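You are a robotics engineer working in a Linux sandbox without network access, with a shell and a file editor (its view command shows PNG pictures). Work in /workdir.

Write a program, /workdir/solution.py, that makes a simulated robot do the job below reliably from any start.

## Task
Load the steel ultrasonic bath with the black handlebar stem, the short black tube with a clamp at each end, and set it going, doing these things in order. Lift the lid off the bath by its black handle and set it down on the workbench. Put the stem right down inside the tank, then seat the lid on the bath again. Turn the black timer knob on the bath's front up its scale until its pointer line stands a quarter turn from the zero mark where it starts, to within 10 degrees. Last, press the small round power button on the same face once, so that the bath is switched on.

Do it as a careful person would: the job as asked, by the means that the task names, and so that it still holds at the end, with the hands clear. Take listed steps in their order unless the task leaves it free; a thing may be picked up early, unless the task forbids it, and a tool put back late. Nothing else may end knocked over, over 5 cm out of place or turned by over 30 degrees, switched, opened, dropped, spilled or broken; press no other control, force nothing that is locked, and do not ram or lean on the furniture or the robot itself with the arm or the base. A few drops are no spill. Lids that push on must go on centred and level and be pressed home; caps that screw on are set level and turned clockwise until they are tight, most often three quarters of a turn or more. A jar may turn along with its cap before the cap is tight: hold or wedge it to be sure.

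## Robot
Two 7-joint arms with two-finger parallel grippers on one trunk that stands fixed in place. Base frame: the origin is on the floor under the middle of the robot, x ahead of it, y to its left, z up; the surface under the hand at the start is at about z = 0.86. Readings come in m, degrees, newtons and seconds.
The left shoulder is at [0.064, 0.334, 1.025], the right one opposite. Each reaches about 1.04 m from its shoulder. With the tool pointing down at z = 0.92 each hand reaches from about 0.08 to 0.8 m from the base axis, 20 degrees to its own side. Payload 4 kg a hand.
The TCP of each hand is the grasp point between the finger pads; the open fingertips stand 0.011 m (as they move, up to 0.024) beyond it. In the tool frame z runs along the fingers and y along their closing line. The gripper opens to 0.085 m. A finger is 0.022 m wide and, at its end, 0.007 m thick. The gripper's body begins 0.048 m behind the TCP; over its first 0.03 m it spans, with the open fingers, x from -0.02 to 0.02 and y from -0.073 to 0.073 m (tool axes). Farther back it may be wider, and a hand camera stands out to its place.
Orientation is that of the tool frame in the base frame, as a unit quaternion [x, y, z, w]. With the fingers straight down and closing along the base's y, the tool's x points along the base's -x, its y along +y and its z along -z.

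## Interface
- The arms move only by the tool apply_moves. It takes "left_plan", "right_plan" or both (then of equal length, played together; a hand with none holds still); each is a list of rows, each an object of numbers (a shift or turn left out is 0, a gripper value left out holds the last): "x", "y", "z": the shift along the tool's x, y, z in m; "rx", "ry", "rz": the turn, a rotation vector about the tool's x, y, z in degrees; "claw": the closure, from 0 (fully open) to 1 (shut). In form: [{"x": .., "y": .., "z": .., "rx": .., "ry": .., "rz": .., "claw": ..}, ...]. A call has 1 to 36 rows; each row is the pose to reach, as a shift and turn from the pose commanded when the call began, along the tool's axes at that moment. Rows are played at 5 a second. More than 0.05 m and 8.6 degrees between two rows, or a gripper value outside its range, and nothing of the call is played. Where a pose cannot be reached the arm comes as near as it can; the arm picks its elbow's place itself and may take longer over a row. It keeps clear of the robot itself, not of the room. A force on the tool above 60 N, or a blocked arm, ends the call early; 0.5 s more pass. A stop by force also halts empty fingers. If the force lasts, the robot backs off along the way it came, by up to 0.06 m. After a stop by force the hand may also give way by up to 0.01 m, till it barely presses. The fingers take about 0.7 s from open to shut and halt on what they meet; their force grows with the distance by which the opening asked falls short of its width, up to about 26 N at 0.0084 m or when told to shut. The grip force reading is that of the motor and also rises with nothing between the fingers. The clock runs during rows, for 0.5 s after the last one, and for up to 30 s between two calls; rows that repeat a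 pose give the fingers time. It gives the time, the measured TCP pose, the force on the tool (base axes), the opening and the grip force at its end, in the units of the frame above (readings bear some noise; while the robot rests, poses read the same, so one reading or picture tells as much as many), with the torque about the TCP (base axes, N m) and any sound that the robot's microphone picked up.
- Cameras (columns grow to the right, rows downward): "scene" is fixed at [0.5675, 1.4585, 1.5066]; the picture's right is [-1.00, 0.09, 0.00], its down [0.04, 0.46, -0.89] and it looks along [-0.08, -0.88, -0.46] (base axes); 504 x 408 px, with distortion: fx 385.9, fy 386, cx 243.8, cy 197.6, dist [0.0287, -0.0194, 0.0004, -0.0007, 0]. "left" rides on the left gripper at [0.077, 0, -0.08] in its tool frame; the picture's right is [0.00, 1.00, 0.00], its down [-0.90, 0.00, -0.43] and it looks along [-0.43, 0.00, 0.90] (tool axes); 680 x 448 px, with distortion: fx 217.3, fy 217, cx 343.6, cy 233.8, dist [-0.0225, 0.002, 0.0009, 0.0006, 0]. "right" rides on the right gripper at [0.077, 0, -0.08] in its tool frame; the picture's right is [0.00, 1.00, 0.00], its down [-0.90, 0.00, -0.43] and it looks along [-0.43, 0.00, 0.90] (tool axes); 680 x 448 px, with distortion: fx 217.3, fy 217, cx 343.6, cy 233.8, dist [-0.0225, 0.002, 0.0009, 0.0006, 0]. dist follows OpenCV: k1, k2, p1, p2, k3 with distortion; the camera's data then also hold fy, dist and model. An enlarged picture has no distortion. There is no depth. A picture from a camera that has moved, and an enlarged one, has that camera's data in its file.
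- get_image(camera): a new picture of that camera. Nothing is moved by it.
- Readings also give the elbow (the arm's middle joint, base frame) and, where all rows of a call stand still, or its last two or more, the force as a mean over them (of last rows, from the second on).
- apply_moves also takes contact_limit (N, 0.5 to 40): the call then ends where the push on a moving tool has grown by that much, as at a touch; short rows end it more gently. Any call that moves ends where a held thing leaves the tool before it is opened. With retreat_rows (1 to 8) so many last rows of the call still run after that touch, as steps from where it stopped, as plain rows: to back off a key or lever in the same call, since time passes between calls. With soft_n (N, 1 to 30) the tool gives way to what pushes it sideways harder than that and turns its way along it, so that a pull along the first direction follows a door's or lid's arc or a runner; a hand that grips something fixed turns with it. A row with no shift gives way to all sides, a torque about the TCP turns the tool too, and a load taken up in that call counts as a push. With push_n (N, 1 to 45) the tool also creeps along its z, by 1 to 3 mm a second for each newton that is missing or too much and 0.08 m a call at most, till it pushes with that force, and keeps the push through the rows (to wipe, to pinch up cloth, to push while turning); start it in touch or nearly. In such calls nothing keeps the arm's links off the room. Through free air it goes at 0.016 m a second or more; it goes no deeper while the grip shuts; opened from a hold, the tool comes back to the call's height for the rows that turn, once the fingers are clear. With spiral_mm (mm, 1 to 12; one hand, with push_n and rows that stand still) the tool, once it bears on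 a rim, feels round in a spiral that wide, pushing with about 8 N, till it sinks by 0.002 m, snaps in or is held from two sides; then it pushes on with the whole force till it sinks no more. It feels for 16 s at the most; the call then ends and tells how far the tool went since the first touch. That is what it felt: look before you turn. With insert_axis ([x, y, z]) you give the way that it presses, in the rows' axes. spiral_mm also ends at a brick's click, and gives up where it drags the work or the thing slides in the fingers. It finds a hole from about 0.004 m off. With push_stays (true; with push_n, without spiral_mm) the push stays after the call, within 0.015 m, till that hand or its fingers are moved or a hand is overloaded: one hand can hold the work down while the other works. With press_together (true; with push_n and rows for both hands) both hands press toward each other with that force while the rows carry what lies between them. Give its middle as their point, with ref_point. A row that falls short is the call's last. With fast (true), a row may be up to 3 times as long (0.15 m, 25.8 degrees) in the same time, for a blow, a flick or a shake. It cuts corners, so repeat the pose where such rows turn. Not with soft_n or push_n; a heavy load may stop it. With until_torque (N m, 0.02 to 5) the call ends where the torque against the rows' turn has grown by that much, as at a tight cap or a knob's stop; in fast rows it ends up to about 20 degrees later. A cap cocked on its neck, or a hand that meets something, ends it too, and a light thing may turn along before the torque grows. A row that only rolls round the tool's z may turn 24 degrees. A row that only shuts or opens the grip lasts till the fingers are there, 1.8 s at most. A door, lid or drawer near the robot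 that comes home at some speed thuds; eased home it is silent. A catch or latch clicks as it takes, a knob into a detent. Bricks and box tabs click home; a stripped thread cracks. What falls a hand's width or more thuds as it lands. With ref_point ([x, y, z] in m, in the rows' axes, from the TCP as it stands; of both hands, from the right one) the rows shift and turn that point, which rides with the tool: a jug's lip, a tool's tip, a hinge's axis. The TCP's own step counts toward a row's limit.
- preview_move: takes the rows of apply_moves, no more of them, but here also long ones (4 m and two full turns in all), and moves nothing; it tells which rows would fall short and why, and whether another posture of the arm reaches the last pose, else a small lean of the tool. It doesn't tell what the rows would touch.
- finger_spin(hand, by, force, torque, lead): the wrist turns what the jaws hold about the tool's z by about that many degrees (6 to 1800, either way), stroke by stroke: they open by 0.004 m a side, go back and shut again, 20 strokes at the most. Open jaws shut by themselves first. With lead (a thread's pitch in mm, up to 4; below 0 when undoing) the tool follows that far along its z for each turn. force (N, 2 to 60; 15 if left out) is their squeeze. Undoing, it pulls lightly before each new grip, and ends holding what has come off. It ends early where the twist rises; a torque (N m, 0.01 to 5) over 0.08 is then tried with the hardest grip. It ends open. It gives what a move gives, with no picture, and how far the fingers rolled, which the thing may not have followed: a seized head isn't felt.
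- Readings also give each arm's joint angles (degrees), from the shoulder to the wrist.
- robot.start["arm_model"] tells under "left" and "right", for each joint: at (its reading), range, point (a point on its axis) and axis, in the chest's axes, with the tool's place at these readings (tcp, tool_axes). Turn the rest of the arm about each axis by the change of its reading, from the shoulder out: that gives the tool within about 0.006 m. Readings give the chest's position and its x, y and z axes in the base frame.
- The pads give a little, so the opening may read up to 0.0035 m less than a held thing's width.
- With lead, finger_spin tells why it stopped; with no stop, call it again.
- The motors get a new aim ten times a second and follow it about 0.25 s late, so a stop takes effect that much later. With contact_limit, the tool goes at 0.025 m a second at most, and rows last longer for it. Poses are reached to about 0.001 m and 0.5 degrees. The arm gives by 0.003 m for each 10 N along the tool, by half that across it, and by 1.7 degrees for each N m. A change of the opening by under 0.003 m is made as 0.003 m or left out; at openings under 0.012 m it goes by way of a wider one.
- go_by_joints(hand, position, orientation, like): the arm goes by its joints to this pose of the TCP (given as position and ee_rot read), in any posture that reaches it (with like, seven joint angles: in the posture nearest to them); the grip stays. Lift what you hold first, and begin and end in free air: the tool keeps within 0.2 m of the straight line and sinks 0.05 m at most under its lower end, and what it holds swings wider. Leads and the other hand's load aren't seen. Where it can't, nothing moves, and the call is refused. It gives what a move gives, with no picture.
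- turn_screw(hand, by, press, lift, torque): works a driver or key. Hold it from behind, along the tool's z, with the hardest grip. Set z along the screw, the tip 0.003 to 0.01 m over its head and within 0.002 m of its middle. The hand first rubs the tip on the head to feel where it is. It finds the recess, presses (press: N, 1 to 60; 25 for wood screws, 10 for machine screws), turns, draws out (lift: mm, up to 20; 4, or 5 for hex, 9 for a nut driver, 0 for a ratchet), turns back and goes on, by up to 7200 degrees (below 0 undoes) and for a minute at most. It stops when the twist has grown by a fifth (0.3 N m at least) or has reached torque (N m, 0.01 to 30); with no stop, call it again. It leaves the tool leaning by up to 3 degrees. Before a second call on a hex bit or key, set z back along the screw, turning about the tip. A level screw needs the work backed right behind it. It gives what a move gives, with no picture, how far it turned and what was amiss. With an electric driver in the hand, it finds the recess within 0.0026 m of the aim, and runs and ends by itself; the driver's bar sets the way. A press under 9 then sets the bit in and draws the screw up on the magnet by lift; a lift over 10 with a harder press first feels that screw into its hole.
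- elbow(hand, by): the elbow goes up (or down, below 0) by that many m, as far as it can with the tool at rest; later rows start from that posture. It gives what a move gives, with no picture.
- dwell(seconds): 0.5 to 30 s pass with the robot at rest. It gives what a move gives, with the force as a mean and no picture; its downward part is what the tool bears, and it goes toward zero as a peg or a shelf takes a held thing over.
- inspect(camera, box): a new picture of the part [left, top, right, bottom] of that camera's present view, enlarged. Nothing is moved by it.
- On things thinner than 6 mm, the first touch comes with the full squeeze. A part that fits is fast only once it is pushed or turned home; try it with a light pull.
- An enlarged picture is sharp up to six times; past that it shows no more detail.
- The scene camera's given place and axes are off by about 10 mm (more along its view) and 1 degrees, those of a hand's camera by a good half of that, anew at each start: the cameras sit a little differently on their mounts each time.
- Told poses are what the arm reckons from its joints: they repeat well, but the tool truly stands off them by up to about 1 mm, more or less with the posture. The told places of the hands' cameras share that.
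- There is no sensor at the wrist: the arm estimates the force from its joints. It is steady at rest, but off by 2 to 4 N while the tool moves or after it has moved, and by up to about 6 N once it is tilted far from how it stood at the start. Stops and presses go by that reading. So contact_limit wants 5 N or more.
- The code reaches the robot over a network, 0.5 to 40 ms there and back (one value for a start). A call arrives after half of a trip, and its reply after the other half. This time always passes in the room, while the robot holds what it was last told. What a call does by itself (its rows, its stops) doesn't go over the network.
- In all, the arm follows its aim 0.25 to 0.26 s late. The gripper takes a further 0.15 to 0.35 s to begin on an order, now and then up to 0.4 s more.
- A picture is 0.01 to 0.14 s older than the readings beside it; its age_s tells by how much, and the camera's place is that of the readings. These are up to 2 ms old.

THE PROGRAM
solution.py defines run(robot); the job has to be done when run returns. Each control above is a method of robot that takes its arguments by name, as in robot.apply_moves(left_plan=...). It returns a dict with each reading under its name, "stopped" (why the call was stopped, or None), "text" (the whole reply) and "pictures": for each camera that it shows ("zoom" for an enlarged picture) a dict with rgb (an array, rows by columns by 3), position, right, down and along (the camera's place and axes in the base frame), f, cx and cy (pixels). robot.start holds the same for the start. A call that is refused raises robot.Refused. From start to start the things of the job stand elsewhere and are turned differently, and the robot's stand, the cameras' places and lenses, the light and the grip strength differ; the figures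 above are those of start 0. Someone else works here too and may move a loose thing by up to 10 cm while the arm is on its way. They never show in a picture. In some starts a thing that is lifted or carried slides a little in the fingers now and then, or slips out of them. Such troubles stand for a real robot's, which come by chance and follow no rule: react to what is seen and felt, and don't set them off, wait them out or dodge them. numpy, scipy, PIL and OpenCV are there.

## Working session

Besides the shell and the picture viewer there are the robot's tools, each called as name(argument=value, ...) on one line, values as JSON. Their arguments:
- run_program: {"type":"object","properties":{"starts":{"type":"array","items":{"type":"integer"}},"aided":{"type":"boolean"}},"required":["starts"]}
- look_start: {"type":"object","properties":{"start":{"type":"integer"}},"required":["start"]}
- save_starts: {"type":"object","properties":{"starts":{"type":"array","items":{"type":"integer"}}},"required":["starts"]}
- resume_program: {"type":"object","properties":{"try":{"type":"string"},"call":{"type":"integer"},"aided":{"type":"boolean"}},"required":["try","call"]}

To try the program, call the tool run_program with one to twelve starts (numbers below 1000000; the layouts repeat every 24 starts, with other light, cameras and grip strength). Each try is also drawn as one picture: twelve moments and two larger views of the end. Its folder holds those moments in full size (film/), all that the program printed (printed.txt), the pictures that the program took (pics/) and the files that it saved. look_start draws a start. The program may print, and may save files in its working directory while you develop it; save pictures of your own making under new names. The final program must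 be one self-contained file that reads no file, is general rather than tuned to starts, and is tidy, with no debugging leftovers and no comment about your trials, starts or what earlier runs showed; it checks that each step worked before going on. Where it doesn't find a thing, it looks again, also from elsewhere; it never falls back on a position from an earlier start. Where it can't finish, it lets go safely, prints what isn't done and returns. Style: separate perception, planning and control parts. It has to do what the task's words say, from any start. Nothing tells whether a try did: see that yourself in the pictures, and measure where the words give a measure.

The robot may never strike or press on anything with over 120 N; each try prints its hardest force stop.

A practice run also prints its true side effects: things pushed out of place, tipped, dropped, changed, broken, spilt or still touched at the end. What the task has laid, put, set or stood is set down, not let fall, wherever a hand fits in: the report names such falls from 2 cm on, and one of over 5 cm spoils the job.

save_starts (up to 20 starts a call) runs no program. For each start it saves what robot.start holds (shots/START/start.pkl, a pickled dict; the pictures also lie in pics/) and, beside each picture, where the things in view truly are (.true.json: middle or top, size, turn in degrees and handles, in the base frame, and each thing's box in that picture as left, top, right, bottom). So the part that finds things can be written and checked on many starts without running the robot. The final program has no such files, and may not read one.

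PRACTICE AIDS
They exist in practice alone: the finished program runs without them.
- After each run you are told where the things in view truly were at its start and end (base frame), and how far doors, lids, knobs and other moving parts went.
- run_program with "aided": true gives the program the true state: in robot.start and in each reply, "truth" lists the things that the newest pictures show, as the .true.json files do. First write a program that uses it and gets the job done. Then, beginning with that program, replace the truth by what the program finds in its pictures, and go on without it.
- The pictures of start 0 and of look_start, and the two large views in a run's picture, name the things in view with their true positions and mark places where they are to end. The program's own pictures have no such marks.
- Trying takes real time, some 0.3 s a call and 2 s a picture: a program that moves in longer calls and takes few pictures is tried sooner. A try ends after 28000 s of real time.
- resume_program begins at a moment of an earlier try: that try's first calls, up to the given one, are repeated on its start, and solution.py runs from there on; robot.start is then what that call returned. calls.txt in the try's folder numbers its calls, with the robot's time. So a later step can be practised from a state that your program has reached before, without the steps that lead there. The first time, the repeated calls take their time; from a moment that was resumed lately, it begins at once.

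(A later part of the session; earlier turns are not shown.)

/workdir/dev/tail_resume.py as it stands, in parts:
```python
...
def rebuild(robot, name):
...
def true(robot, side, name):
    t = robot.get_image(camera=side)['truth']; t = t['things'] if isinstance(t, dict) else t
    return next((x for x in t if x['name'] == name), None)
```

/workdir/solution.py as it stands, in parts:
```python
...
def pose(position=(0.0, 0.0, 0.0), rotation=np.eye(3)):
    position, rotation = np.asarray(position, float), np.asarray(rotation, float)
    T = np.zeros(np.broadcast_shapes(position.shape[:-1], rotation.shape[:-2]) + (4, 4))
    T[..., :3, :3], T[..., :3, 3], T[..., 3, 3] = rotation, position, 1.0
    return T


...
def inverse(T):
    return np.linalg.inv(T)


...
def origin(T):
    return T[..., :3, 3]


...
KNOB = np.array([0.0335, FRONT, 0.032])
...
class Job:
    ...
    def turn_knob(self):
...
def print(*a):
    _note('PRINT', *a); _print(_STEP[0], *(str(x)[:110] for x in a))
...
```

run_program(starts=[91,62,48,49,50,51,52,53,55,56])

```text
start 91: the program ran to its end; ended at 447 s after 255 calls; force stops 0; side effects: none; picture: runs/033_start91/film.png
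truly, at the start (base frame, m): bath lid middle [0.667, -0.297, 1.056], turned -92.0 degrees; plywood workbench top [0.65, 0.45, 0.86], turned -90.0 degrees; handlebar stem middle [0.319, -0.028, 0.881], turned -110.0 degrees; ultrasonic bath middle [0.668, -0.297, 0.95], turned -92.0 degrees; ultrasonic bath timer knob middle [0.571, -0.327, 0.892], turned to 0.0 degrees (shut 0.0, open 270.0); ultrasonic bath power button middle [0.574, -0.388, 0.886], slid to -0.0 (shut 0.0, open 0.002); thickness gauge plunger middle [0.4, -0.22, 1.01], slid to -0.0 (shut 0.0, open 0.03); thickness gauge power button middle [0.38, -0.242, 0.955], slid to -0.0 (shut 0.0, open 0.003); feeler arm middle [0.551, -0.48, 1.025], turned to 105.0 degrees (shut -3.0, open 105.0); run-out handwheel middle [0.367, -0.484, 0.895], turned to 60.0 degrees (shut 0.0, open 360.0); run-out zero button middle [0.52, -0.588, 0.96], slid to -0.0 (shut 0.0, open 0.003)
truly, at the end (base frame, m): bath lid middle [0.667, -0.297, 1.056], turned -92.0 degrees; plywood workbench top [0.65, 0.45, 0.86], turned -90.0 degrees; handlebar stem middle [0.668, -0.284, 0.941], turned -79.0 degrees; ultrasonic bath middle [0.669, -0.296, 0.95], turned -93.0 degrees; ultrasonic bath timer knob middle [0.571, -0.326, 0.892], turned to 89.6 degrees (shut 0.0, open 270.0); ultrasonic bath power button middle [0.574, -0.386, 0.886], slid to -0.0 (shut 0.0, open 0.002); thickness gauge plunger middle [0.4, -0.22, 1.01], slid to -0.0 (shut 0.0, open 0.03); feeler arm middle [0.551, -0.48, 1.025], turned to 105.0 degrees (shut -3.0, open 105.0); thickness gauge power button middle [0.38, -0.242, 0.955], slid to -0.0 (shut 0.0, open 0.003); run-out zero button middle [0.52, -0.588, 0.96], slid to -0.0 (shut 0.0, open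 0.003); run-out handwheel middle [0.367, -0.484, 0.895], turned to 60.0 degrees (shut 0.0, open 360.0); glazed brake pad middle [0.4, 0.52, 0.862], turned -90.0 degrees; worn out brake pad middle [0.4, 0.45, 0.862], turned -90.0 degrees; nail brush middle [0.3, 0.35, 0.877], turned 0.0 degrees
truly, parts that move: ultrasonic bath timer knob turns from 0 (shut) to 270 (open) degrees: 0 at the start, 0 to 97.7 on the way, 89.6 at the end; ultrasonic bath power button slides from 0 (shut) to 2 (open) mm: -0 at the start, -0 to -0 on the way, -0 at the end; thickness gauge plunger slides from 0 (shut) to 30 (open) mm: -0 at the start, -0 to -0 on the way, -0 at the end; thickness gauge power button slides from 0 (shut) to 3 (open) mm: -0 at the start, -0 to -0 on the way, -0 at the end; feeler arm turns from -3 (shut) to 105 (open) degrees: 105 at the start, 105 to 105 on the way, 105 at the end; run-out handwheel turns from 0 (shut) to 360 (open) degrees: 60 at the start, 60 to 60 on the way, 60 at the end; run-out zero button slides from 0 (shut) to 3 (open) mm: -0 at the start, -0 to -0 on the way, -0 at the end; shock pump handle slides from 0 (shut) to 90 (open) mm: 0 at the start, 0 to 0 on the way, 0 at the end
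seat_lid Trouble: the lid is no longer where it was.
bath_is_on The job is done.

start 62: the program ran to its end; ended at 355 s after 187 calls; force stops 0; side effects: none; picture: runs/033_start62/film.png
truly, at the start (base frame, m): bath lid middle [0.694, -0.481, 1.056], turned -129.0 degrees; plywood workbench top [0.65, 0.2, 0.86], turned -90.0 degrees; handlebar stem middle [0.271, -0.315, 0.881], turned -148.0 degrees; ultrasonic bath middle [0.694, -0.481, 0.95], turned -129.0 degrees; ultrasonic bath timer knob middle [0.597, -0.447, 0.892], turned to 0.0 degrees (shut 0.0, open 270.0); ultrasonic bath power button middle [0.564, -0.498, 0.886], slid to -0.0 (shut 0.0, open 0.002); thickness gauge plunger middle [0.4, -0.47, 1.01], slid to -0.0 (shut 0.0, open 0.03); thickness gauge power button middle [0.38, -0.492, 0.955], slid to -0.0 (shut 0.0, open 0.003); nail brush middle [0.3, 0.1, 0.877], turned 0.0 degrees; brake rotor middle [0.566, 0.025, 0.861], turned -90.0 degrees; worn out brake pad middle [0.4, 0.2, 0.862], turned -90.0 degrees
truly, at the end (base frame, m): bath lid middle [0.694, -0.482, 1.056], turned -128.0 degrees; plywood workbench top [0.65, 0.2, 0.86], turned -90.0 degrees; handlebar stem middle [0.701, -0.475, 0.941], turned -117.0 degrees; ultrasonic bath middle [0.694, -0.481, 0.95], turned -129.0 degrees; ultrasonic bath timer knob middle [0.597, -0.447, 0.892], turned to 90.0 degrees (shut 0.0, open 270.0); ultrasonic bath power button middle [0.564, -0.498, 0.886], slid to -0.0 (shut 0.0, open 0.002); thickness gauge plunger middle [0.4, -0.47, 1.01], slid to -0.0 (shut 0.0, open 0.03); thickness gauge power button middle [0.38, -0.492, 0.955], slid to -0.0 (shut 0.0, open 0.003); feeler arm middle [0.551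, -0.73, 1.025], turned to 105.0 degrees (shut -3.0, open 105.0); sponge middle [0.5, 0.5, 0.876]; shock pump handle middle [1.0, -0.33, 1.102], slid to 0.0 (shut 0.0, open 0.09); glazed brake pad middle [0.4, 0.27, 0.862], turned -90.0 degrees
truly, parts that move: ultrasonic bath timer knob turns from 0 (shut) to 270 (open) degrees: 0 at the start, 0 to 90 on the way, 90 at the end; ultrasonic bath power button slides from 0 (shut) to 2 (open) mm: -0 at the start, -0 to -0 on the way, -0 at the end; thickness gauge plunger slides from 0 (shut) to 30 (open) mm: -0 at the start, -0 to -0 on the way, -0 at the end; thickness gauge power button slides from 0 (shut) to 3 (open) mm: -0 at the start, -0 to -0 on the way, -0 at the end; feeler arm turns from -3 (shut) to 105 (open) degrees: 105 at the start, 105 to 105 on the way, 105 at the end; run-out handwheel turns from 0 (shut) to 360 (open) degrees: 60 at the start, 60 to 60 on the way, 60 at the end; run-out zero button slides from 0 (shut) to 3 (open) mm: -0 at the start, -0 to -0 on the way, -0 at the end; shock pump handle slides from 0 (shut) to 90 (open) mm: 0 at the start, 0 to 0 on the way, 0 at the end
load_stem Trouble: the stem is no longer where it was.
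bath_is_on The job is done.

start 48: the program ran to its end; ended at 386 s after 193 calls; force stops 0; side effects: none; picture: runs/033_start48/film.png
truly, at the start (base frame, m): bath lid middle [0.752, -0.279, 1.056], turned -123.0 degrees; plywood workbench top [0.65, 0.4, 0.86], turned -90.0 degrees; handlebar stem middle [0.304, -0.13, 0.881], turned -25.0 degrees; ultrasonic bath middle [0.752, -0.279, 0.95], turned -123.0 degrees; ultrasonic bath timer knob middle [0.653, -0.254, 0.892], turned to 0.0 degrees (shut 0.0, open 270.0); ultrasonic bath power button middle [0.625, -0.308, 0.886], slid to -0.0 (shut 0.0, open 0.002); thickness gauge plunger middle [0.4, -0.27, 1.01], slid to -0.0 (shut 0.0, open 0.03); thickness gauge power button middle [0.38, -0.292, 0.955], slid to -0.0 (shut 0.0, open 0.003); nail brush middle [0.3, 0.3, 0.877], turned 0.0 degrees; brake rotor middle [0.566, 0.225, 0.861], turned -90.0 degrees; feeler arm middle [0.551, -0.53, 1.025], turned to 105.0 degrees (shut -3.0, open 105.0)
truly, at the end (base frame, m): bath lid middle [0.751, -0.277, 1.056], turned -123.0 degrees; plywood workbench top [0.65, 0.4, 0.86], turned -90.0 degrees; handlebar stem middle [0.754, -0.267, 0.941], turned -114.0 degrees; ultrasonic bath middle [0.752, -0.279, 0.95], turned -123.0 degrees; ultrasonic bath timer knob middle [0.653, -0.254, 0.892], turned to 90.3 degrees (shut 0.0, open 270.0); ultrasonic bath power button middle [0.625, -0.308, 0.886], slid to -0.0 (shut 0.0, open 0.002); thickness gauge plunger middle [0.4, -0.27, 1.01], slid to -0.0 (shut 0.0, open 0.03); thickness gauge power button middle [0.38, -0.292, 0.955], slid to -0.0 (shut 0.0, open 0.003); shock pump handle middle [1.0, -0.13, 1.102], slid to 0.0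 (shut 0.0, open 0.09); glazed brake pad middle [0.4, 0.47, 0.862], turned -90.0 degrees; worn out brake pad middle [0.4, 0.4, 0.862], turned -90.0 degrees; feeler arm middle [0.551, -0.53, 1.025], turned to 105.0 degrees (shut -3.0, open 105.0); nail brush middle [0.3, 0.3, 0.877], turned 0.0 degrees; spray bottle trigger middle [0.98, 0.059, 1.085], turned to -0.0 degrees (shut 0.0, open 20.0); sponge middle [0.5, 0.7, 0.876]
truly, parts that move: ultrasonic bath timer knob turns from 0 (shut) to 270 (open) degrees: 0 at the start, 0 to 91.2 on the way, 90.3 at the end; ultrasonic bath power button slides from 0 (shut) to 2 (open) mm: -0 at the start, -0 to -0 on the way, -0 at the end; thickness gauge plunger slides from 0 (shut) to 30 (open) mm: -0 at the start, -0 to -0 on the way, -0 at the end; thickness gauge power button slides from 0 (shut) to 3 (open) mm: -0 at the start, -0 to -0 on the way, -0 at the end; feeler arm turns from -3 (shut) to 105 (open) degrees: 105 at the start, 105 to 105 on the way, 105 at the end; run-out handwheel turns from 0 (shut) to 360 (open) degrees: 60 at the start, 60 to 60 on the way, 60 at the end; run-out zero button slides from 0 (shut) to 3 (open) mm: -0 at the start, -0 to -0 on the way, -0 at the end; spray bottle trigger turns from 0 (shut) to 20 (open) degrees: -0 at the start, -0 to -0 on the way, -0 at the end
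load_stem Trouble: the stem is no longer where it was.
bath_is_on The job is done.

start 49: the program ran to its end; ended at 498 s after 262 calls; force stops 0; side effects: none; picture: runs/033_start49/film.png
truly, at the start (base frame, m): bath lid middle [0.866, -0.255, 1.056], turned -110.0 degrees; plywood workbench top [0.7, 0.4, 0.86], turned -90.0 degrees; handlebar stem middle [0.442, -0.08, 0.881], turned 26.0 degrees; ultrasonic bath middle [0.866, -0.255, 0.95], turned -110.0 degrees; ultrasonic bath timer knob middle [0.764, -0.254, 0.892], turned to 0.0 degrees (shut 0.0, open 270.0); ultrasonic bath power button middle [0.749, -0.313, 0.886], slid to -0.0 (shut 0.0, open 0.002); thickness gauge plunger middle [0.45, -0.27, 1.01], slid to -0.0 (shut 0.0, open 0.03); thickness gauge power button middle [0.43, -0.292, 0.955], slid to -0.0 (shut 0.0, open 0.003); nail brush middle [0.35, 0.3, 0.877], turned 0.0 degrees
truly, at the end (base frame, m): bath lid middle [0.865, -0.257, 1.056], turned -108.0 degrees; plywood workbench top [0.7, 0.4, 0.86], turned -90.0 degrees; handlebar stem middle [0.864, -0.276, 0.941], turned 105.0 degrees; ultrasonic bath middle [0.866, -0.255, 0.95], turned -110.0 degrees; ultrasonic bath timer knob middle [0.763, -0.254, 0.892], turned to 89.6 degrees (shut 0.0, open 270.0); ultrasonic bath power button middle [0.749, -0.313, 0.886], slid to -0.0 (shut 0.0, open 0.002); shock pump handle middle [1.05, -0.13, 1.102], slid to 0.0 (shut 0.0, open 0.09); thickness gauge plunger middle [0.45, -0.27, 1.01], slid to -0.0 (shut 0.0, open 0.03); feeler arm middle [0.601, -0.53, 1.025], turned to 105.0 degrees (shut -3.0, open 105.0); thickness gauge power button middle [0.43, -0.292, 0.955], slid to -0.0 (shut 0.0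, open 0.003); glazed brake pad middle [0.45, 0.47, 0.862], turned -90.0 degrees; worn out brake pad middle [0.45, 0.4, 0.862], turned -90.0 degrees; nail brush middle [0.35, 0.3, 0.877], turned 0.0 degrees; spray bottle trigger middle [1.03, 0.059, 1.085], turned to -0.0 degrees (shut 0.0, open 20.0); spray bottle middle [1.03, 0.023, 0.995], turned -90.0 degrees
truly, parts that move: ultrasonic bath timer knob turns from 0 (shut) to 270 (open) degrees: 0 at the start, 0 to 116.1 on the way, 89.6 at the end; ultrasonic bath power button slides from 0 (shut) to 2 (open) mm: -0 at the start, -0 to -0 on the way, -0 at the end; thickness gauge plunger slides from 0 (shut) to 30 (open) mm: -0 at the start, -0 to -0 on the way, -0 at the end; thickness gauge power button slides from 0 (shut) to 3 (open) mm: -0 at the start, -0 to -0 on the way, -0 at the end; feeler arm turns from -3 (shut) to 105 (open) degrees: 105 at the start, 105 to 105 on the way, 105 at the end; run-out handwheel turns from 0 (shut) to 360 (open) degrees: 60 at the start, 60 to 60 on the way, 60 at the end; run-out zero button slides from 0 (shut) to 3 (open) mm: -0 at the start, -0 to -0 on the way, -0 at the end; shock pump handle slides from 0 (shut) to 90 (open) mm: 0 at the start, 0 to 0 on the way, 0 at the end
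bath_is_on The job is done.

start 50: the program ran to its end; ended at 352 s after 184 calls; force stops 0; side effects: none; picture: runs/033_start50/film.png
truly, at the start (base frame, m): bath lid middle [0.786, -0.198, 1.056], turned -94.0 degrees; plywood workbench top [0.65, 0.4, 0.86], turned -90.0 degrees; handlebar stem middle [0.354, -0.081, 0.881], turned 20.0 degrees; ultrasonic bath middle [0.786, -0.198, 0.95], turned -94.0 degrees; ultrasonic bath timer knob middle [0.687, -0.225, 0.892], turned to 0.0 degrees (shut 0.0, open 270.0); ultrasonic bath power button middle [0.689, -0.286, 0.886], slid to -0.0 (shut 0.0, open 0.002); thickness gauge plunger middle [0.4, -0.27, 1.01], slid to -0.0 (shut 0.0, open 0.03); thickness gauge power button middle [0.38, -0.292, 0.955], slid to -0.0 (shut 0.0, open 0.003); nail brush middle [0.3, 0.3, 0.877], turned 0.0 degrees; feeler arm middle [0.551, -0.53, 1.025], turned to 105.0 degrees (shut -3.0, open 105.0)
truly, at the end (base frame, m): bath lid middle [0.786, -0.199, 1.056], turned -94.0 degrees; plywood workbench top [0.65, 0.4, 0.86], turned -90.0 degrees; handlebar stem middle [0.784, -0.221, 0.941], turned 118.0 degrees; ultrasonic bath middle [0.786, -0.198, 0.95], turned -94.0 degrees; ultrasonic bath timer knob middle [0.687, -0.225, 0.892], turned to 89.8 degrees (shut 0.0, open 270.0); ultrasonic bath power button middle [0.689, -0.286, 0.886], slid to -0.0 (shut 0.0, open 0.002); thickness gauge plunger middle [0.4, -0.27, 1.01], slid to -0.0 (shut 0.0, open 0.03); shock pump handle middle [1.0, -0.13, 1.102], slid to 0.0 (shut 0.0, open 0.09); thickness gauge power button middle [0.38, -0.292, 0.955], slid to -0.0 (shut 0.0, open 0.003); feeler arm middle [0.551, -0.53, 1.025], turned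 to 105.0 degrees (shut -3.0, open 105.0); glazed brake pad middle [0.4, 0.47, 0.862], turned -90.0 degrees; worn out brake pad middle [0.4, 0.4, 0.862], turned -90.0 degrees; nail brush middle [0.3, 0.3, 0.877], turned 0.0 degrees; sponge middle [0.5, 0.7, 0.876]; spray bottle trigger middle [0.98, 0.059, 1.085], turned to -0.0 degrees (shut 0.0, open 20.0); ultrasonic bath cord middle [1.0, -0.253, 0.909]
truly, parts that move: ultrasonic bath timer knob turns from 0 (shut) to 270 (open) degrees: 0 at the start, 0 to 92.8 on the way, 89.8 at the end; ultrasonic bath power button slides from 0 (shut) to 2 (open) mm: -0 at the start, -0 to -0 on the way, -0 at the end; thickness gauge plunger slides from 0 (shut) to 30 (open) mm: -0 at the start, -0 to -0 on the way, -0 at the end; thickness gauge power button slides from 0 (shut) to 3 (open) mm: -0 at the start, -0 to -0 on the way, -0 at the end; feeler arm turns from -3 (shut) to 105 (open) degrees: 105 at the start, 105 to 105 on the way, 105 at the end; run-out handwheel turns from 0 (shut) to 360 (open) degrees: 60 at the start, 60 to 60 on the way, 60 at the end; run-out zero button slides from 0 (shut) to 3 (open) mm: -0 at the start, -0 to -0 on the way, -0 at the end; rotors drawer slides from 0 (shut) to 360 (open) mm: 0 at the start, 0 to 0 on the way, 0 at the end
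load_stem Trouble: the stem is no longer where it was.
bath_is_on The job is done.

start 51: the program ran to its end; ended at 332 s after 172 calls; force stops 0; side effects: none; picture: runs/033_start51/film.png
truly, at the start (base frame, m): bath lid middle [0.763, -0.112, 1.056], turned -108.0 degrees; plywood workbench top [0.7, 0.45, 0.86], turned -90.0 degrees; handlebar stem middle [0.401, -0.091, 0.881], turned -96.0 degrees; ultrasonic bath middle [0.764, -0.112, 0.95], turned -108.0 degrees; ultrasonic bath timer knob middle [0.662, -0.115, 0.892], turned to 0.0 degrees (shut 0.0, open 270.0); ultrasonic bath power button middle [0.649, -0.175, 0.886], slid to -0.0 (shut 0.0, open 0.002); thickness gauge plunger middle [0.45, -0.22, 1.01], slid to -0.0 (shut 0.0, open 0.03); thickness gauge power button middle [0.43, -0.242, 0.955], slid to -0.0 (shut 0.0, open 0.003); nail brush middle [0.35, 0.35, 0.877], turned 0.0 degrees
truly, at the end (base frame, m): bath lid middle [0.764, -0.112, 1.056], turned -107.0 degrees; plywood workbench top [0.7, 0.45, 0.86], turned -90.0 degrees; handlebar stem middle [0.765, -0.106, 0.941], turned -92.0 degrees; ultrasonic bath middle [0.764, -0.113, 0.95], turned -108.0 degrees; ultrasonic bath timer knob middle [0.662, -0.115, 0.892], turned to 89.8 degrees (shut 0.0, open 270.0); ultrasonic bath power button middle [0.649, -0.175, 0.886], slid to -0.0 (shut 0.0, open 0.002); thickness gauge plunger middle [0.45, -0.22, 1.01], slid to -0.0 (shut 0.0, open 0.03); thickness gauge power button middle [0.43, -0.242, 0.955], slid to -0.0 (shut 0.0, open 0.003); nail brush middle [0.35, 0.35, 0.877], turned 0.0 degrees; glazed brake pad middle [0.45, 0.52, 0.862], turned -90.0 degrees; worn out brake pad middle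 [0.45, 0.45, 0.862], turned -90.0 degrees
truly, parts that move: ultrasonic bath timer knob turns from 0 (shut) to 270 (open) degrees: 0 at the start, 0 to 89.9 on the way, 89.8 at the end; ultrasonic bath power button slides from 0 (shut) to 2 (open) mm: -0 at the start, -0 to -0 on the way, -0 at the end; thickness gauge plunger slides from 0 (shut) to 30 (open) mm: -0 at the start, -0 to -0 on the way, -0 at the end; thickness gauge power button slides from 0 (shut) to 3 (open) mm: -0 at the start, -0 to -0 on the way, -0 at the end; feeler arm turns from -3 (shut) to 105 (open) degrees: 105 at the start, 105 to 105 on the way, 105 at the end; run-out handwheel turns from 0 (shut) to 360 (open) degrees: 60 at the start, 60 to 60 on the way, 60 at the end; run-out zero button slides from 0 (shut) to 3 (open) mm: -0 at the start, -0 to -0 on the way, -0 at the end; rotors drawer slides from 0 (shut) to 360 (open) mm: 0 at the start, 0 to 0 on the way, 0 at the end
bath_is_on The job is done.

start 52: the program ran to its end; ended at 388 s after 219 calls; force stops 0; side effects: none; picture: runs/033_start52/film.png
truly, at the start (base frame, m): bath lid middle [0.71, -0.337, 1.056], turned -124.0 degrees; plywood workbench top [0.65, 0.3, 0.86], turned -90.0 degrees; handlebar stem middle [0.276, -0.24, 0.881], turned 109.0 degrees; ultrasonic bath middle [0.71, -0.337, 0.95], turned -124.0 degrees; ultrasonic bath timer knob middle [0.611, -0.311, 0.892], turned to 0.0 degrees (shut 0.0, open 270.0); ultrasonic bath power button middle [0.582, -0.365, 0.886], slid to -0.0 (shut 0.0, open 0.002); thickness gauge plunger middle [0.4, -0.37, 1.01], slid to -0.0 (shut 0.0, open 0.03); thickness gauge power button middle [0.38, -0.392, 0.955], slid to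 -0.0 (shut 0.0, open 0.003); nail brush middle [0.3, 0.2, 0.877], turned 0.0 degrees; brake rotor middle [0.566, 0.125, 0.861], turned -90.0 degrees; feeler arm middle [0.551, -0.63, 1.025], turned to 105.0 degrees (shut -3.0, open 105.0)
truly, at the end (base frame, m): bath lid middle [0.71, -0.338, 1.056], turned -124.0 degrees; plywood workbench top [0.65, 0.3, 0.86], turned -90.0 degrees; handlebar stem middle [0.712, -0.342, 0.941], turned 56.0 degrees; ultrasonic bath middle [0.71, -0.337, 0.95], turned -124.0 degrees; ultrasonic bath timer knob middle [0.611, -0.311, 0.892], turned to 90.3 degrees (shut 0.0, open 270.0); ultrasonic bath power button middle [0.582, -0.365, 0.886], slid to -0.0 (shut 0.0, open 0.002); thickness gauge plunger middle [0.4, -0.37, 1.01], slid to -0.0 (shut 0.0, open 0.03); thickness gauge power button middle [0.38, -0.392, 0.955], slid to -0.0 (shut 0.0, open 0.003); glazed brake pad middle [0.4, 0.37, 0.862], turned -90.0 degrees; sponge middle [0.5, 0.6, 0.876]; shock pump handle middle [1.0, -0.23, 1.102], slid to 0.0 (shut 0.0, open 0.09); worn out brake pad middle [0.4, 0.3, 0.862], turned -90.0 degrees; spray bottle trigger middle [0.98, -0.041, 1.085], turned to -0.0 degrees (shut 0.0, open 20.0); feeler arm middle [0.551, -0.63, 1.025], turned to 105.0 degrees (shut -3.0, open 105.0)
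truly, parts that move: ultrasonic bath timer knob turns from 0 (shut) to 270 (open) degrees: 0 at the start, 0 to 91.5 on the way, 90.3 at the end; ultrasonic bath power button slides from 0 (shut) to 2 (open) mm: -0 at the start, -0 to -0 on the way, -0 at the end; thickness gauge plunger slides from 0 (shut) to 30 (open) mm: -0 at the start, -0 to -0 on the way, -0 at the end; thickness gauge power button slides from 0 (shut) to 3 (open) mm: -0 at the start, -0 to -0 on the way, -0 at the end; feeler arm turns from -3 (shut) to 105 (open) degrees: 105 at the start, 105 to 105 on the way, 105 at the end; run-out handwheel turns from 0 (shut) to 360 (open) degrees: 60 at the start, 60 to 60 on the way, 60 at the end; run-out zero button slides from 0 (shut) to 3 (open) mm: -0 at the start, -0 to -0 on the way, -0 at the end; shock pump handle slides from 0 (shut) to 90 (open) mm: 0 at the start, 0 to 0 on the way, 0 at the end
bath_is_on The job is done.

start 53: the program ran to its end; ended at 325 s after 172 calls; force stops 0; side effects: none; picture: runs/033_start53/film.png
truly, at the start (base frame, m): bath lid middle [0.732, -0.3, 1.056], turned -90.0 degrees; plywood workbench top [0.65, 0.4, 0.86], turned -90.0 degrees; handlebar stem middle [0.266, -0.144, 0.881], turned 84.0 degrees; ultrasonic bath middle [0.732, -0.3, 0.95], turned -90.0 degrees; ultrasonic bath timer knob middle [0.636, -0.334, 0.892], turned to 0.0 degrees (shut 0.0, open 270.0); ultrasonic bath power button middle [0.642, -0.395, 0.886], slid to -0.0 (shut 0.0, open 0.002); thickness gauge plunger middle [0.4, -0.27, 1.01], slid to -0.0 (shut 0.0, open 0.03); thickness gauge power button middle [0.38, -0.292, 0.955], slid to -0.0 (shut 0.0, open 0.003); feeler arm middle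 [0.551, -0.53, 1.025], turned to 105.0 degrees (shut -3.0, open 105.0); run-out handwheel middle [0.367, -0.534, 0.895], turned to 60.0 degrees (shut 0.0, open 360.0)
truly, at the end (base frame, m): bath lid middle [0.731, -0.301, 1.056], turned -89.0 degrees; plywood workbench top [0.65, 0.4, 0.86], turned -90.0 degrees; handlebar stem middle [0.733, -0.309, 0.941], turned 98.0 degrees; ultrasonic bath middle [0.732, -0.3, 0.95], turned -90.0 degrees; ultrasonic bath timer knob middle [0.635, -0.334, 0.892], turned to 90.1 degrees (shut 0.0, open 270.0); ultrasonic bath power button middle [0.642, -0.395, 0.886], slid to -0.0 (shut 0.0, open 0.002); feeler arm middle [0.551, -0.53, 1.025], turned to 105.0 degrees (shut -3.0, open 105.0); thickness gauge plunger middle [0.4, -0.27, 1.01], slid to -0.0 (shut 0.0, open 0.03); run-out zero button middle [0.52, -0.638, 0.96], slid to -0.0 (shut 0.0, open 0.003); thickness gauge power button middle [0.38, -0.292, 0.955], slid to -0.0 (shut 0.0, open 0.003); glazed brake pad middle [0.4, 0.47, 0.862], turned -90.0 degrees; worn out brake pad middle [0.4, 0.4, 0.862], turned -90.0 degrees; run-out handwheel middle [0.367, -0.534, 0.895], turned to 60.0 degrees (shut 0.0, open 360.0); greasy sprocket middle [0.68, -0.62, 0.861], turned -90.0 degrees; nail brush middle [0.3, 0.3, 0.877], turned 0.0 degrees; sponge middle [0.5, 0.7, 0.876]
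truly, parts that move: ultrasonic bath timer knob turns from 0 (shut) to 270 (open) degrees: 0 at the start, 0 to 91.6 on the way, 90.1 at the end; ultrasonic bath power button slides from 0 (shut) to 2 (open) mm: -0 at the start, -0 to -0 on the way, -0 at the end; thickness gauge plunger slides from 0 (shut) to 30 (open) mm: -0 at the start, -0 to -0 on the way, -0 at the end; thickness gauge power button slides from 0 (shut) to 3 (open) mm: -0 at the start, -0 to -0 on the way, -0 at the end; feeler arm turns from -3 (shut) to 105 (open) degrees: 105 at the start, 105 to 105 on the way, 105 at the end; run-out handwheel turns from 0 (shut) to 360 (open) degrees: 60 at the start, 60 to 60 on the way, 60 at the end; run-out zero button slides from 0 (shut) to 3 (open) mm: -0 at the start, -0 to -0 on the way, -0 at the end; shock pump handle slides from 0 (shut) to 90 (open) mm: 0 at the start, 0 to 0 on the way, 0 at the end
take_off_lid Trouble: the held thing has slipped out.
bath_is_on The job is done.

start 55: the program ran to its end; ended at 340 s after 173 calls; force stops 0; side effects: none; picture: runs/033_start55/film.png
truly, at the start (base frame, m): bath lid middle [0.761, -0.292, 1.056], turned -138.0 degrees; plywood workbench top [0.7, 0.4, 0.86], turned -90.0 degrees; handlebar stem middle [0.315, -0.096, 0.881], turned 18.0 degrees; ultrasonic bath middle [0.761, -0.292, 0.95], turned -138.0 degrees; ultrasonic bath timer knob middle [0.671, -0.244, 0.892], turned to 0.0 degrees (shut 0.0, open 270.0); ultrasonic bath power button middle [0.63, -0.289, 0.886], slid to -0.0 (shut 0.0, open 0.002); thickness gauge plunger middle [0.45, -0.27, 1.01], slid to -0.0 (shut 0.0, open 0.03); thickness gauge power button middle [0.43, -0.292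, 0.955], slid to -0.0 (shut 0.0, open 0.003); nail brush middle [0.35, 0.3, 0.877], turned 0.0 degrees
truly, at the end (base frame, m): bath lid middle [0.761, -0.292, 1.056], turned -138.0 degrees; plywood workbench top [0.7, 0.4, 0.86], turned -90.0 degrees; handlebar stem middle [0.766, -0.284, 0.941], turned -129.0 degrees; ultrasonic bath middle [0.761, -0.292, 0.95], turned -138.0 degrees; ultrasonic bath timer knob middle [0.671, -0.244, 0.892], turned to 89.6 degrees (shut 0.0, open 270.0); ultrasonic bath power button middle [0.63, -0.289, 0.886], slid to -0.0 (shut 0.0, open 0.002); thickness gauge plunger middle [0.45, -0.27, 1.01], slid to -0.0 (shut 0.0, open 0.03); thickness gauge power button middle [0.43, -0.292, 0.955], slid to -0.0 (shut 0.0, open 0.003); glazed brake pad middle [0.45, 0.47, 0.862], turned -90.0 degrees; feeler arm middle [0.601, -0.53, 1.025], turned to 105.0 degrees (shut -3.0, open 105.0); worn out brake pad middle [0.45, 0.4, 0.862], turned -90.0 degrees; nail brush middle [0.35, 0.3, 0.877], turned 0.0 degrees; shock pump handle middle [1.05, -0.13, 1.102], slid to 0.0 (shut 0.0, open 0.09)
truly, parts that move: ultrasonic bath timer knob turns from 0 (shut) to 270 (open) degrees: 0 at the start, 0 to 89.6 on the way, 89.6 at the end; ultrasonic bath power button slides from 0 (shut) to 2 (open) mm: -0 at the start, -0 to -0 on the way, -0 at the end; thickness gauge plunger slides from 0 (shut) to 30 (open) mm: -0 at the start, -0 to -0 on the way, -0 at the end; thickness gauge power button slides from 0 (shut) to 3 (open) mm: -0 at the start, -0 to -0 on the way, -0 at the end; feeler arm turns from -3 (shut) to 105 (open) degrees: 105 at the start, 105 to 105 on the way, 105 at the end; run-out handwheel turns from 0 (shut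) to 360 (open) degrees: 60 at the start, 60 to 60 on the way, 60 at the end; run-out zero button slides from 0 (shut) to 3 (open) mm: -0 at the start, -0 to -0 on the way, -0 at the end; shock pump handle slides from 0 (shut) to 90 (open) mm: 0 at the start, 0 to 0 on the way, 0 at the end
bath_is_on The job is done.

start 56: the program ran to its end; ended at 326 s after 168 calls; force stops 0; side effects: handlebar stem was let fall 3 cm into its place; picture: runs/033_start56/film.png
truly, at the start (base frame, m): bath lid middle [0.783, -0.264, 1.056], turned -134.0 degrees; plywood workbench top [0.65, 0.35, 0.86], turned -90.0 degrees; handlebar stem middle [0.356, -0.1, 0.881], turned 122.0 degrees; ultrasonic bath middle [0.783, -0.264, 0.95], turned -134.0 degrees; ultrasonic bath timer knob middle [0.69, -0.222, 0.892], turned to 0.0 degrees (shut 0.0, open 270.0); ultrasonic bath power button middle [0.652, -0.271, 0.886], slid to -0.0 (shut 0.0, open 0.002); thickness gauge plunger middle [0.4, -0.32, 1.01], slid to -0.0 (shut 0.0, open 0.03); thickness gauge power button middle [0.38, -0.342, 0.955], slid to -0.0 (shut 0.0, open 0.003); nail brush middle [0.3, 0.25, 0.877], turned 0.0 degrees; brake rotor middle [0.566, 0.175, 0.861], turned -90.0 degrees
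truly, at the end (base frame, m): bath lid middle [0.783, -0.262, 1.056], turned -133.0 degrees; plywood workbench top [0.65, 0.35, 0.86], turned -90.0 degrees; handlebar stem middle [0.771, -0.288, 0.941], turned 79.0 degrees; ultrasonic bath middle [0.783, -0.264, 0.95], turned -134.0 degrees; ultrasonic bath timer knob middle [0.69, -0.222, 0.892], turned to 90.4 degrees (shut 0.0, open 270.0); ultrasonic bath power button middle [0.652, -0.271, 0.886], slid to -0.0 (shut 0.0, open 0.002); shock pump handle middle [1.0, -0.18, 1.102], slid to 0.0 (shut 0.0, open 0.09); thickness gauge plunger middle [0.4, -0.32, 1.01], slid to -0.0 (shut 0.0, open 0.03); spray bottle trigger middle [0.98, 0.009, 1.085], turned to -0.0 degrees (shut 0.0, open 20.0); glazed brake pad middle [0.4, 0.42, 0.862], turned -90.0 degrees; worn out brake pad middle [0.4, 0.35, 0.862], turned -90.0 degrees; thickness gauge power button middle [0.38, -0.342, 0.955], slid to -0.0 (shut 0.0, open 0.003); spray bottle middle [0.98, -0.028, 0.995], turned -90.0 degrees; sponge middle [0.5, 0.65, 0.876]; nail brush middle [0.3, 0.25, 0.877], turned 0.0 degrees
truly, parts that move: ultrasonic bath timer knob turns from 0 (shut) to 270 (open) degrees: 0 at the start, 0 to 91 on the way, 90.4 at the end; ultrasonic bath power button slides from 0 (shut) to 2 (open) mm: -0 at the start, -0 to -0 on the way, -0 at the end; thickness gauge plunger slides from 0 (shut) to 30 (open) mm: -0 at the start, -0 to -0 on the way, -0 at the end; thickness gauge power button slides from 0 (shut) to 3 (open) mm: -0 at the start, -0 to -0 on the way, -0 at the end; feeler arm turns from -3 (shut) to 105 (open) degrees: 105 at the start, 105 to 105 on the way, 105 at the end; run-out handwheel turns from 0 (shut) to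 360 (open) degrees: 60 at the start, 60 to 60 on the way, 60 at the end; run-out zero button slides from 0 (shut) to 3 (open) mm: -0 at the start, -0 to -0 on the way, -0 at the end; rotors drawer slides from 0 (shut) to 360 (open) mm: 0 at the start, 0 to 0 on the way, 0 at the end
bath_is_on The job is done.
```

```bash
cd /workdir && for s in 49 91; do echo == $s; sed -n '/STEP timer_is_set/,$p' runs/033_start$s/notes.txt | grep -v "picture\|way to look\|display" | cut -c1-170; done; grep -h "way to the knob" runs/03[23]*/notes.txt | cut -c1-200 | sed 's/np.float64//g'
```

```text
== 49
STEP timer_is_set 220.7 calls 124
    fit_edges 1.00 [ 864.8 -255.4  860.2] y-108.7 t0.0  moved [-2.  -0.3  0. ] y0.9 t0.0
    pointer_angle 0.012973336461612917
  -> False
STEP turn_knob 228.8 calls 130
    way to the knob: 8 ways, merit 66.1, end [ 742.5 -254.4  903.2] y-36.8 t135.9 [ 29.  24.  16.  63.  18.  63. -40.] (np.float64(0.0), np.float64(45.0))
    felt: left [ 0.3  0.5 -0.1] [0.8 0.9 1.2]
    pinch 0.0228 [ 2.1  2.8 -0.6]
    pinch 0.0228 [ 2.   2.8 -1.1]
  -> None
STEP timer_is_set 272.0 calls 151
    fit_edges 1.00 [ 864.9 -255.4  860.2] y-108.7 t0.0  moved [-2.1 -0.2  0. ] y0.9 t0.0
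    pointer_angle 70.18061320404156
  -> False
STEP turn_knob 287.8 calls 159
    way to the knob: 6 ways, merit 53.5, end [ 743.3 -252.   904. ] y-27.6 t139.9 [ 29.  24.  17.  63.  17.  63. -39.] (np.float64(0.0), np.float64(20.0))
    felt: left [-0.4  0.2  0. ] [ 1.4 -1.7  0.4]
    pinch 0.0228 [3.2 2.2 0. ]
    heard (call 168) click
  -> None
STEP timer_is_set 313.3 calls 170
    fit_edges 1.00 [ 864.5 -255.4  860.2] y-108.8 t0.0  moved [-1.9 -0.6  0. ] y0.8 t0.0
    pointer_angle 117.26605720752863
  -> False
STEP turn_knob 329.5 calls 178
    way to the knob: 6 ways, merit 57.0, end [ 743.  -253.   903.7] y-31.5 t138.6 [ 29.  23.  16.  64.  16.  62. -39.] (np.float64(1.25), np.float64(27.5))
    felt: left [-0.1 -0.2  0. ] [ 0.7 -0.1  0.3]
    pinch 0.0228 [1.8 3.3 2.3]
    heard (call 189) click
  -> None
STEP timer_is_set 358.6 calls 191
    fit_edges 1.00 [ 864.1 -255.5  860.2] y-109.0 t0.0  moved [-1.7 -0.9  0. ] y0.6 t0.0
    pointer_angle 103.40482863390946
  -> False
STEP turn_knob 375.3 calls 199
    way to the knob: 6 ways, merit 50.3, end [ 743.5 -251.5  904. ] y-25.7 t140.4 [ 29.  24.  16.  64.  18.  62. -39.] (np.float64(0.0), np.float64(15.0))
    felt: left [-0.1  0.1  0. ] [ 1.3  0.7 -0.8]
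    pinch 0.0228 [1.6 2.8 0.2]
    heard (call 210) click
  -> None
STEP timer_is_set 402.0 calls 212
    fit_edges 1.00 [ 864.5 -255.5  860.2] y-108.6 t0.0  moved [-1.9 -0.5  0. ] y1.0 t0.0
    pointer_angle 116.34792340048494
  -> False
STEP turn_knob 418.5 calls 220
    way to the knob: 6 ways, merit 56.6, end [ 743.  -253.   903.7] y-31.5 t138.6 [ 27.  23.  14.  64.  17.  61. -40.] (np.float64(1.25), np.float64(27.5))
    felt: left [-0.   0.7  0.4] [ 1.2 -0.4  1.1]
    pinch 0.0228 [0.3 2.3 0.7]
    heard (call 233) click
  -> None
STEP timer_is_set 449.1 calls 235
    fit_edges 1.00 [ 864.2 -255.6  860.2] y-108.8 t0.0  moved [-1.7 -0.7  0. ] y0.8 t0.0
    pointer_angle 90.66174694181933
  -> True
STEP bath_is_on 465.3 calls 243
    fit_edges 1.00 [ 864.6 -255.5  860.2] y-108.7 t0.0  moved [-1.9 -0.4  0. ] y1.0 t0.0
    pointer_angle 90.77598551513569
  -> False
STEP press_button 465.3 calls 245
    way to the button: 16 ways, merit 39.0, end [ 724.8 -307.5  901.7] y160.4 t150.0 [  8.  30.  -2.  47.  16.  76. 151.] 
    heard (call 253) click
  -> None
STEP bath_is_on 485.7 calls 253
    fit_edges 1.00 [ 863.8 -255.   860.2] y-108.7 t0.0  moved [-2.1 -1.4  0. ] y0.9 t0.0
    pointer_angle 90.69396262110467
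  -> True
PRINT The job is done.
real 751 cpu 62
== 91
STEP timer_is_set 249.2 calls 133
    fit_edges 0.93 [ 666.4 -294.6  860.2] y-91.1 t0.0  moved [0.4 0.4 0. ] y1.3 t0.0
    pointer_angle 1.0523949628859555
  -> False
STEP turn_knob 259.8 calls 139
    way to the knob: 6 ways, merit 42.8, end [ 548.8 -324.4  904. ] y-8.4 t140.4 [ 3. -4.  2. 97.  0. 48. -4.] (np.float64(2.5), np.float64(10.0))
    felt: left [-0.1  0.4 -0.7] [-1.   0.4  0.5]
    pinch 0.0228 [-0.4 -4.1  1.5]
    heard (call 154) click
    pinch 0.0228 [-1.1 -2.2 -0.3]
    heard (call 160) click
    pinch 0.0228 [ 0.3 -1.6  0.3]
    pinch 0.0228 [-0.4 -1.8  0. ]
    pinch 0.0228 [ 0.1 -2.2  0.8]
    pinch 0.0228 [ 0.1 -2.4  0.1]
    pinch 0.0228 [-0.5 -2.8  0.4]
    pinch 0.0228 [ 0.3 -2.3  1.4]
    pinch 0.0228 [-0.5 -0.3  0.5]
  -> None
STEP timer_is_set 342.0 calls 200
    fit_edges 0.95 [ 666.1 -294.6  860.2] y-91.6 t0.0  moved [0.3 0.2 0. ] y0.8 t0.0
    pointer_angle 77.01727721442214
  -> False
STEP turn_knob 357.1 calls 208
    way to the knob: 6 ways, merit 42.8, end [ 548.8 -324.4  904. ] y-8.4 t140.4 [-7. -4. -6. 96. -2. 49. -2.] (np.float64(2.5), np.float64(10.0))
    felt: left [-0.1 -0.1  0.4] [-0.7  0.1  0.5]
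    pinch 0.0228 [-0.2 -0.7  0.1]
    heard (call 221) click
    pinch 0.0228 [ 0.4 -2.4  0.5]
  -> None
STEP timer_is_set 391.1 calls 229
    fit_edges 0.94 [ 667.2 -293.9  860.2] y-91.4 t0.0  moved [-0.3  1.3  0. ] y1.0 t0.0
    pointer_angle 91.26405847584178
  -> True
STEP bath_is_on 406.9 calls 237
    fit_edges 0.94 [ 666.8 -294.1  860.2] y-91.5 t0.0  moved [-0.2  0.9  0. ] y0.9 t0.0
    pointer_angle 91.17473633238319
  -> False
STEP press_button 406.9 calls 239
    way to the button: 7 ways, merit 37.0, end [ 545.3 -379.3  897. ] y13.6 t136.0 [ -4.  -4. -11.  99.  28.  48. -15.] 
    heard (call 246) click
  -> None
STEP bath_is_on 429.7 calls 246
    fit_edges 0.77 [ 666.8 -294.4  860.2] y-91.5 t0.0  moved [0.2 0.9 0. ] y0.9 t0.0
    pointer_angle 90.99036094594157
  -> True
PRINT The job is done.
real 668 cpu 63
    way to the knob: 9 ways, merit 66.1, end [ 720.9 -340.4  903.4] y-32.3 t135.9 [ 10.  16.   3.  74.  16.  55. -28.] ((0.0), (45.0))
    way to the knob: 12 ways, merit 59.9, end [ 583.9 -436.   907.5] y138.6 t149.6 [ 14.  16.   3.  70.  33.  86. 134.] ((-17.5), (45.0))
    way to the knob: 6 ways, merit 46.1, end [ 609.8 -339.3  902.4] y-39.4 t132.3 [ -8.   3.  -2.  93. -12.  43. -13.] ((20.0), (20.0))
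    way to the knob: 9 ways, merit 65.3, end [ 683.1 -273.   903.3] y-39.3 t137.8 [ 29.  20.   8.  69.  30.  70. -51.] ((-5.0), (45.0))
    way to the knob: 6 ways, merit 46.2, end [ 684.2 -270.7  903.8] y-29.7 t140.7 [ 20.  16.  -2.  73.  30.  64. -55.] ((1.25), (7.5))
    way to the knob: 6 ways, merit 47.5, end [632.8 234.2 903.1] y-8.5 t134.8 [ 31.  17.   5.  74.  36.  68. -39.] ((17.5), (15.0))
    way to the knob: 8 ways, merit 59.2, end [ 550.9 -330.7  902.2] y-24.0 t132.3 [-41.  -3. -29.  96. -22.  50.  14.] ((12.5), (35.0))
    way to the knob: 9 ways, merit 65.7, end [ 633.  -246.5  903.2] y-48.5 t136.9 [ 48.  18.  24.  72.  27.  73. -62.] ((-2.5), (45.0))
    way to the knob: 8 ways, merit 66.1, end [ 742.5 -254.4  903.2] y-36.8 t135.9 [ 29.  24.  16.  63.  18.  63. -40.] ((0.0), (45.0))
    way to the knob: 6 ways, merit 53.5, end [ 743.3 -252.   904. ] y-27.6 t139.9 [ 29.  24.  17.  63.  17.  63. -39.] ((0.0), (20.0))
    way to the knob: 6 ways, merit 57.0, end [ 743.  -253.   903.7] y-31.5 t138.6 [ 29.  23.  16.  64.  16.  62. -39.] ((1.25), (27.5))
    way to the knob: 6 ways, merit 50.3, end [ 743.5 -251.5  904. ] y-25.7 t140.4 [ 29.  24.  16.  64.  18.  62. -39.] ((0.0), (15.0))
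    way to the knob: 6 ways, merit 56.6, end [ 743.  -253.   903.7] y-31.5 t138.6 [ 27.  23.  14.  64.  17.  61. -40.] ((1.25), (27.5))
    way to the knob: 10 ways, merit 62.5, end [ 669.3 -226.6  906.5] y163.5 t143.1 [  8.  16. -13.  69.  16.  68. 154.] ((0.0), (45.0))
    way to the knob: 6 ways, merit 66.1, end [ 643.7 -114.8  903. ] y-35.1 t135.9 [ 40.  20.   1.  68.  34.  72. -62.] ((0.0), (45.0))
    way to the knob: 6 ways, merit 62.5, end [ 594.  -306.5  906.5] y133.8 t143.1 [ 25.  11.   5.  76.  24.  76. 124.] ((0.0), (45.0))
    way to the knob: 7 ways, merit 56.7, end [ 614.1 -337.7  902.7] y-20.5 t133.6 [-14.   0.  -2.  94. -22.  50.  16.] ((12.5), (30.0))
    way to the knob: 6 ways, merit 62.5, end [ 655.3 -235.8  906.3] y120.1 t143.1 [ 28.  31.  -1.  45.  30.  95. 109.] ((0.0), (45.0))
    way to the knob: 6 ways, merit 66.1, end [ 671.5 -211.2  903.4] y-60.6 t135.9 [ 34.  30.   2.  52.  37.  88. -75.] ((0.0), (45.0))
    way to the knob: 12 ways, merit 59.5, end [ 583.7 -437.8  907.4] y140.0 t149.9 [ 15.  18.   3.  70.  34.  87. 135.] ((-20.0), (45.0))
    way to the knob: 6 ways, merit 42.8, end [ 548.8 -324.4  904. ] y-8.4 t140.4 [ 3. -4.  2. 97.  0. 48. -4.] ((2.5), (10.0))
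    way to the knob: 6 ways, merit 42.8, end [ 548.8 -324.4  904. ] y-8.4 t140.4 [-7. -4. -6. 96. -2. 49. -2.] ((2.5), (10.0))
```

```bash
cd /workdir && sed -n 139,165p runs/033_start91/calls.txt | tr '\n' ';'; cat src/*.py dev/tail_resume.py > solution.py && cat >> solution.py <<'E'
def run(robot):
    job, d = rebuild(robot, '033_start91'); arm, world = job.arm, job.world
    world.lid = world.seat
    def knob():
        t = true(robot, arm.side, 'ultrasonic bath timer knob')
        return t
    print(knob())
    play = arm.play
    def spy(steps, opening=None, **k):
        r = play(steps, opening, **k); t = knob()
        T = inverse(world.bath @ pose(KNOB)) @ arm.tool
        print(len(steps), opening, 'open %.4f' % arm.opening, 'knob', t and {k: v for k, v in t.items() if k in ('value', 'q', 'angle', 'joint', 'turned', 'state')}, np.round(1000 * origin(T), 1), arm.force, arm.reading.get('heard'))
        return r
    arm.play = spy
    job.pointer = 55.0
    import sys
    g = globals(); f = g['ways_to_knob']
    g['ways_to_knob'] = lambda c, w, s: f(c, w, 10)
    job.turn_knob()
E
```

```text
139 259.9 s inspect;140 261.3 s apply_moves;141 262.6 s apply_moves;142 272.3 s go_by_joints;143 272.3 s preview_move;144 276.6 s apply_moves;145 277.4 s apply_moves;146 278.1 s apply_moves;147 280.0 s apply_moves;148 280.8 s apply_moves;149 281.5 s apply_moves;150 282.6 s apply_moves;151 284.5 s apply_moves;152 286.0 s apply_moves;153 286.7 s apply_moves;154 287.6 s apply_moves;155 288.3 s apply_moves;156 289.6 s apply_moves;157 291.5 s apply_moves;158 293.1 s apply_moves;159 293.8 s apply_moves;160 294.7 s apply_moves;161 296.0 s apply_moves;162 297.9 s apply_moves;163 299.4 s apply_moves;164 300.5 s apply_moves;165 301.2 s apply_moves;
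```

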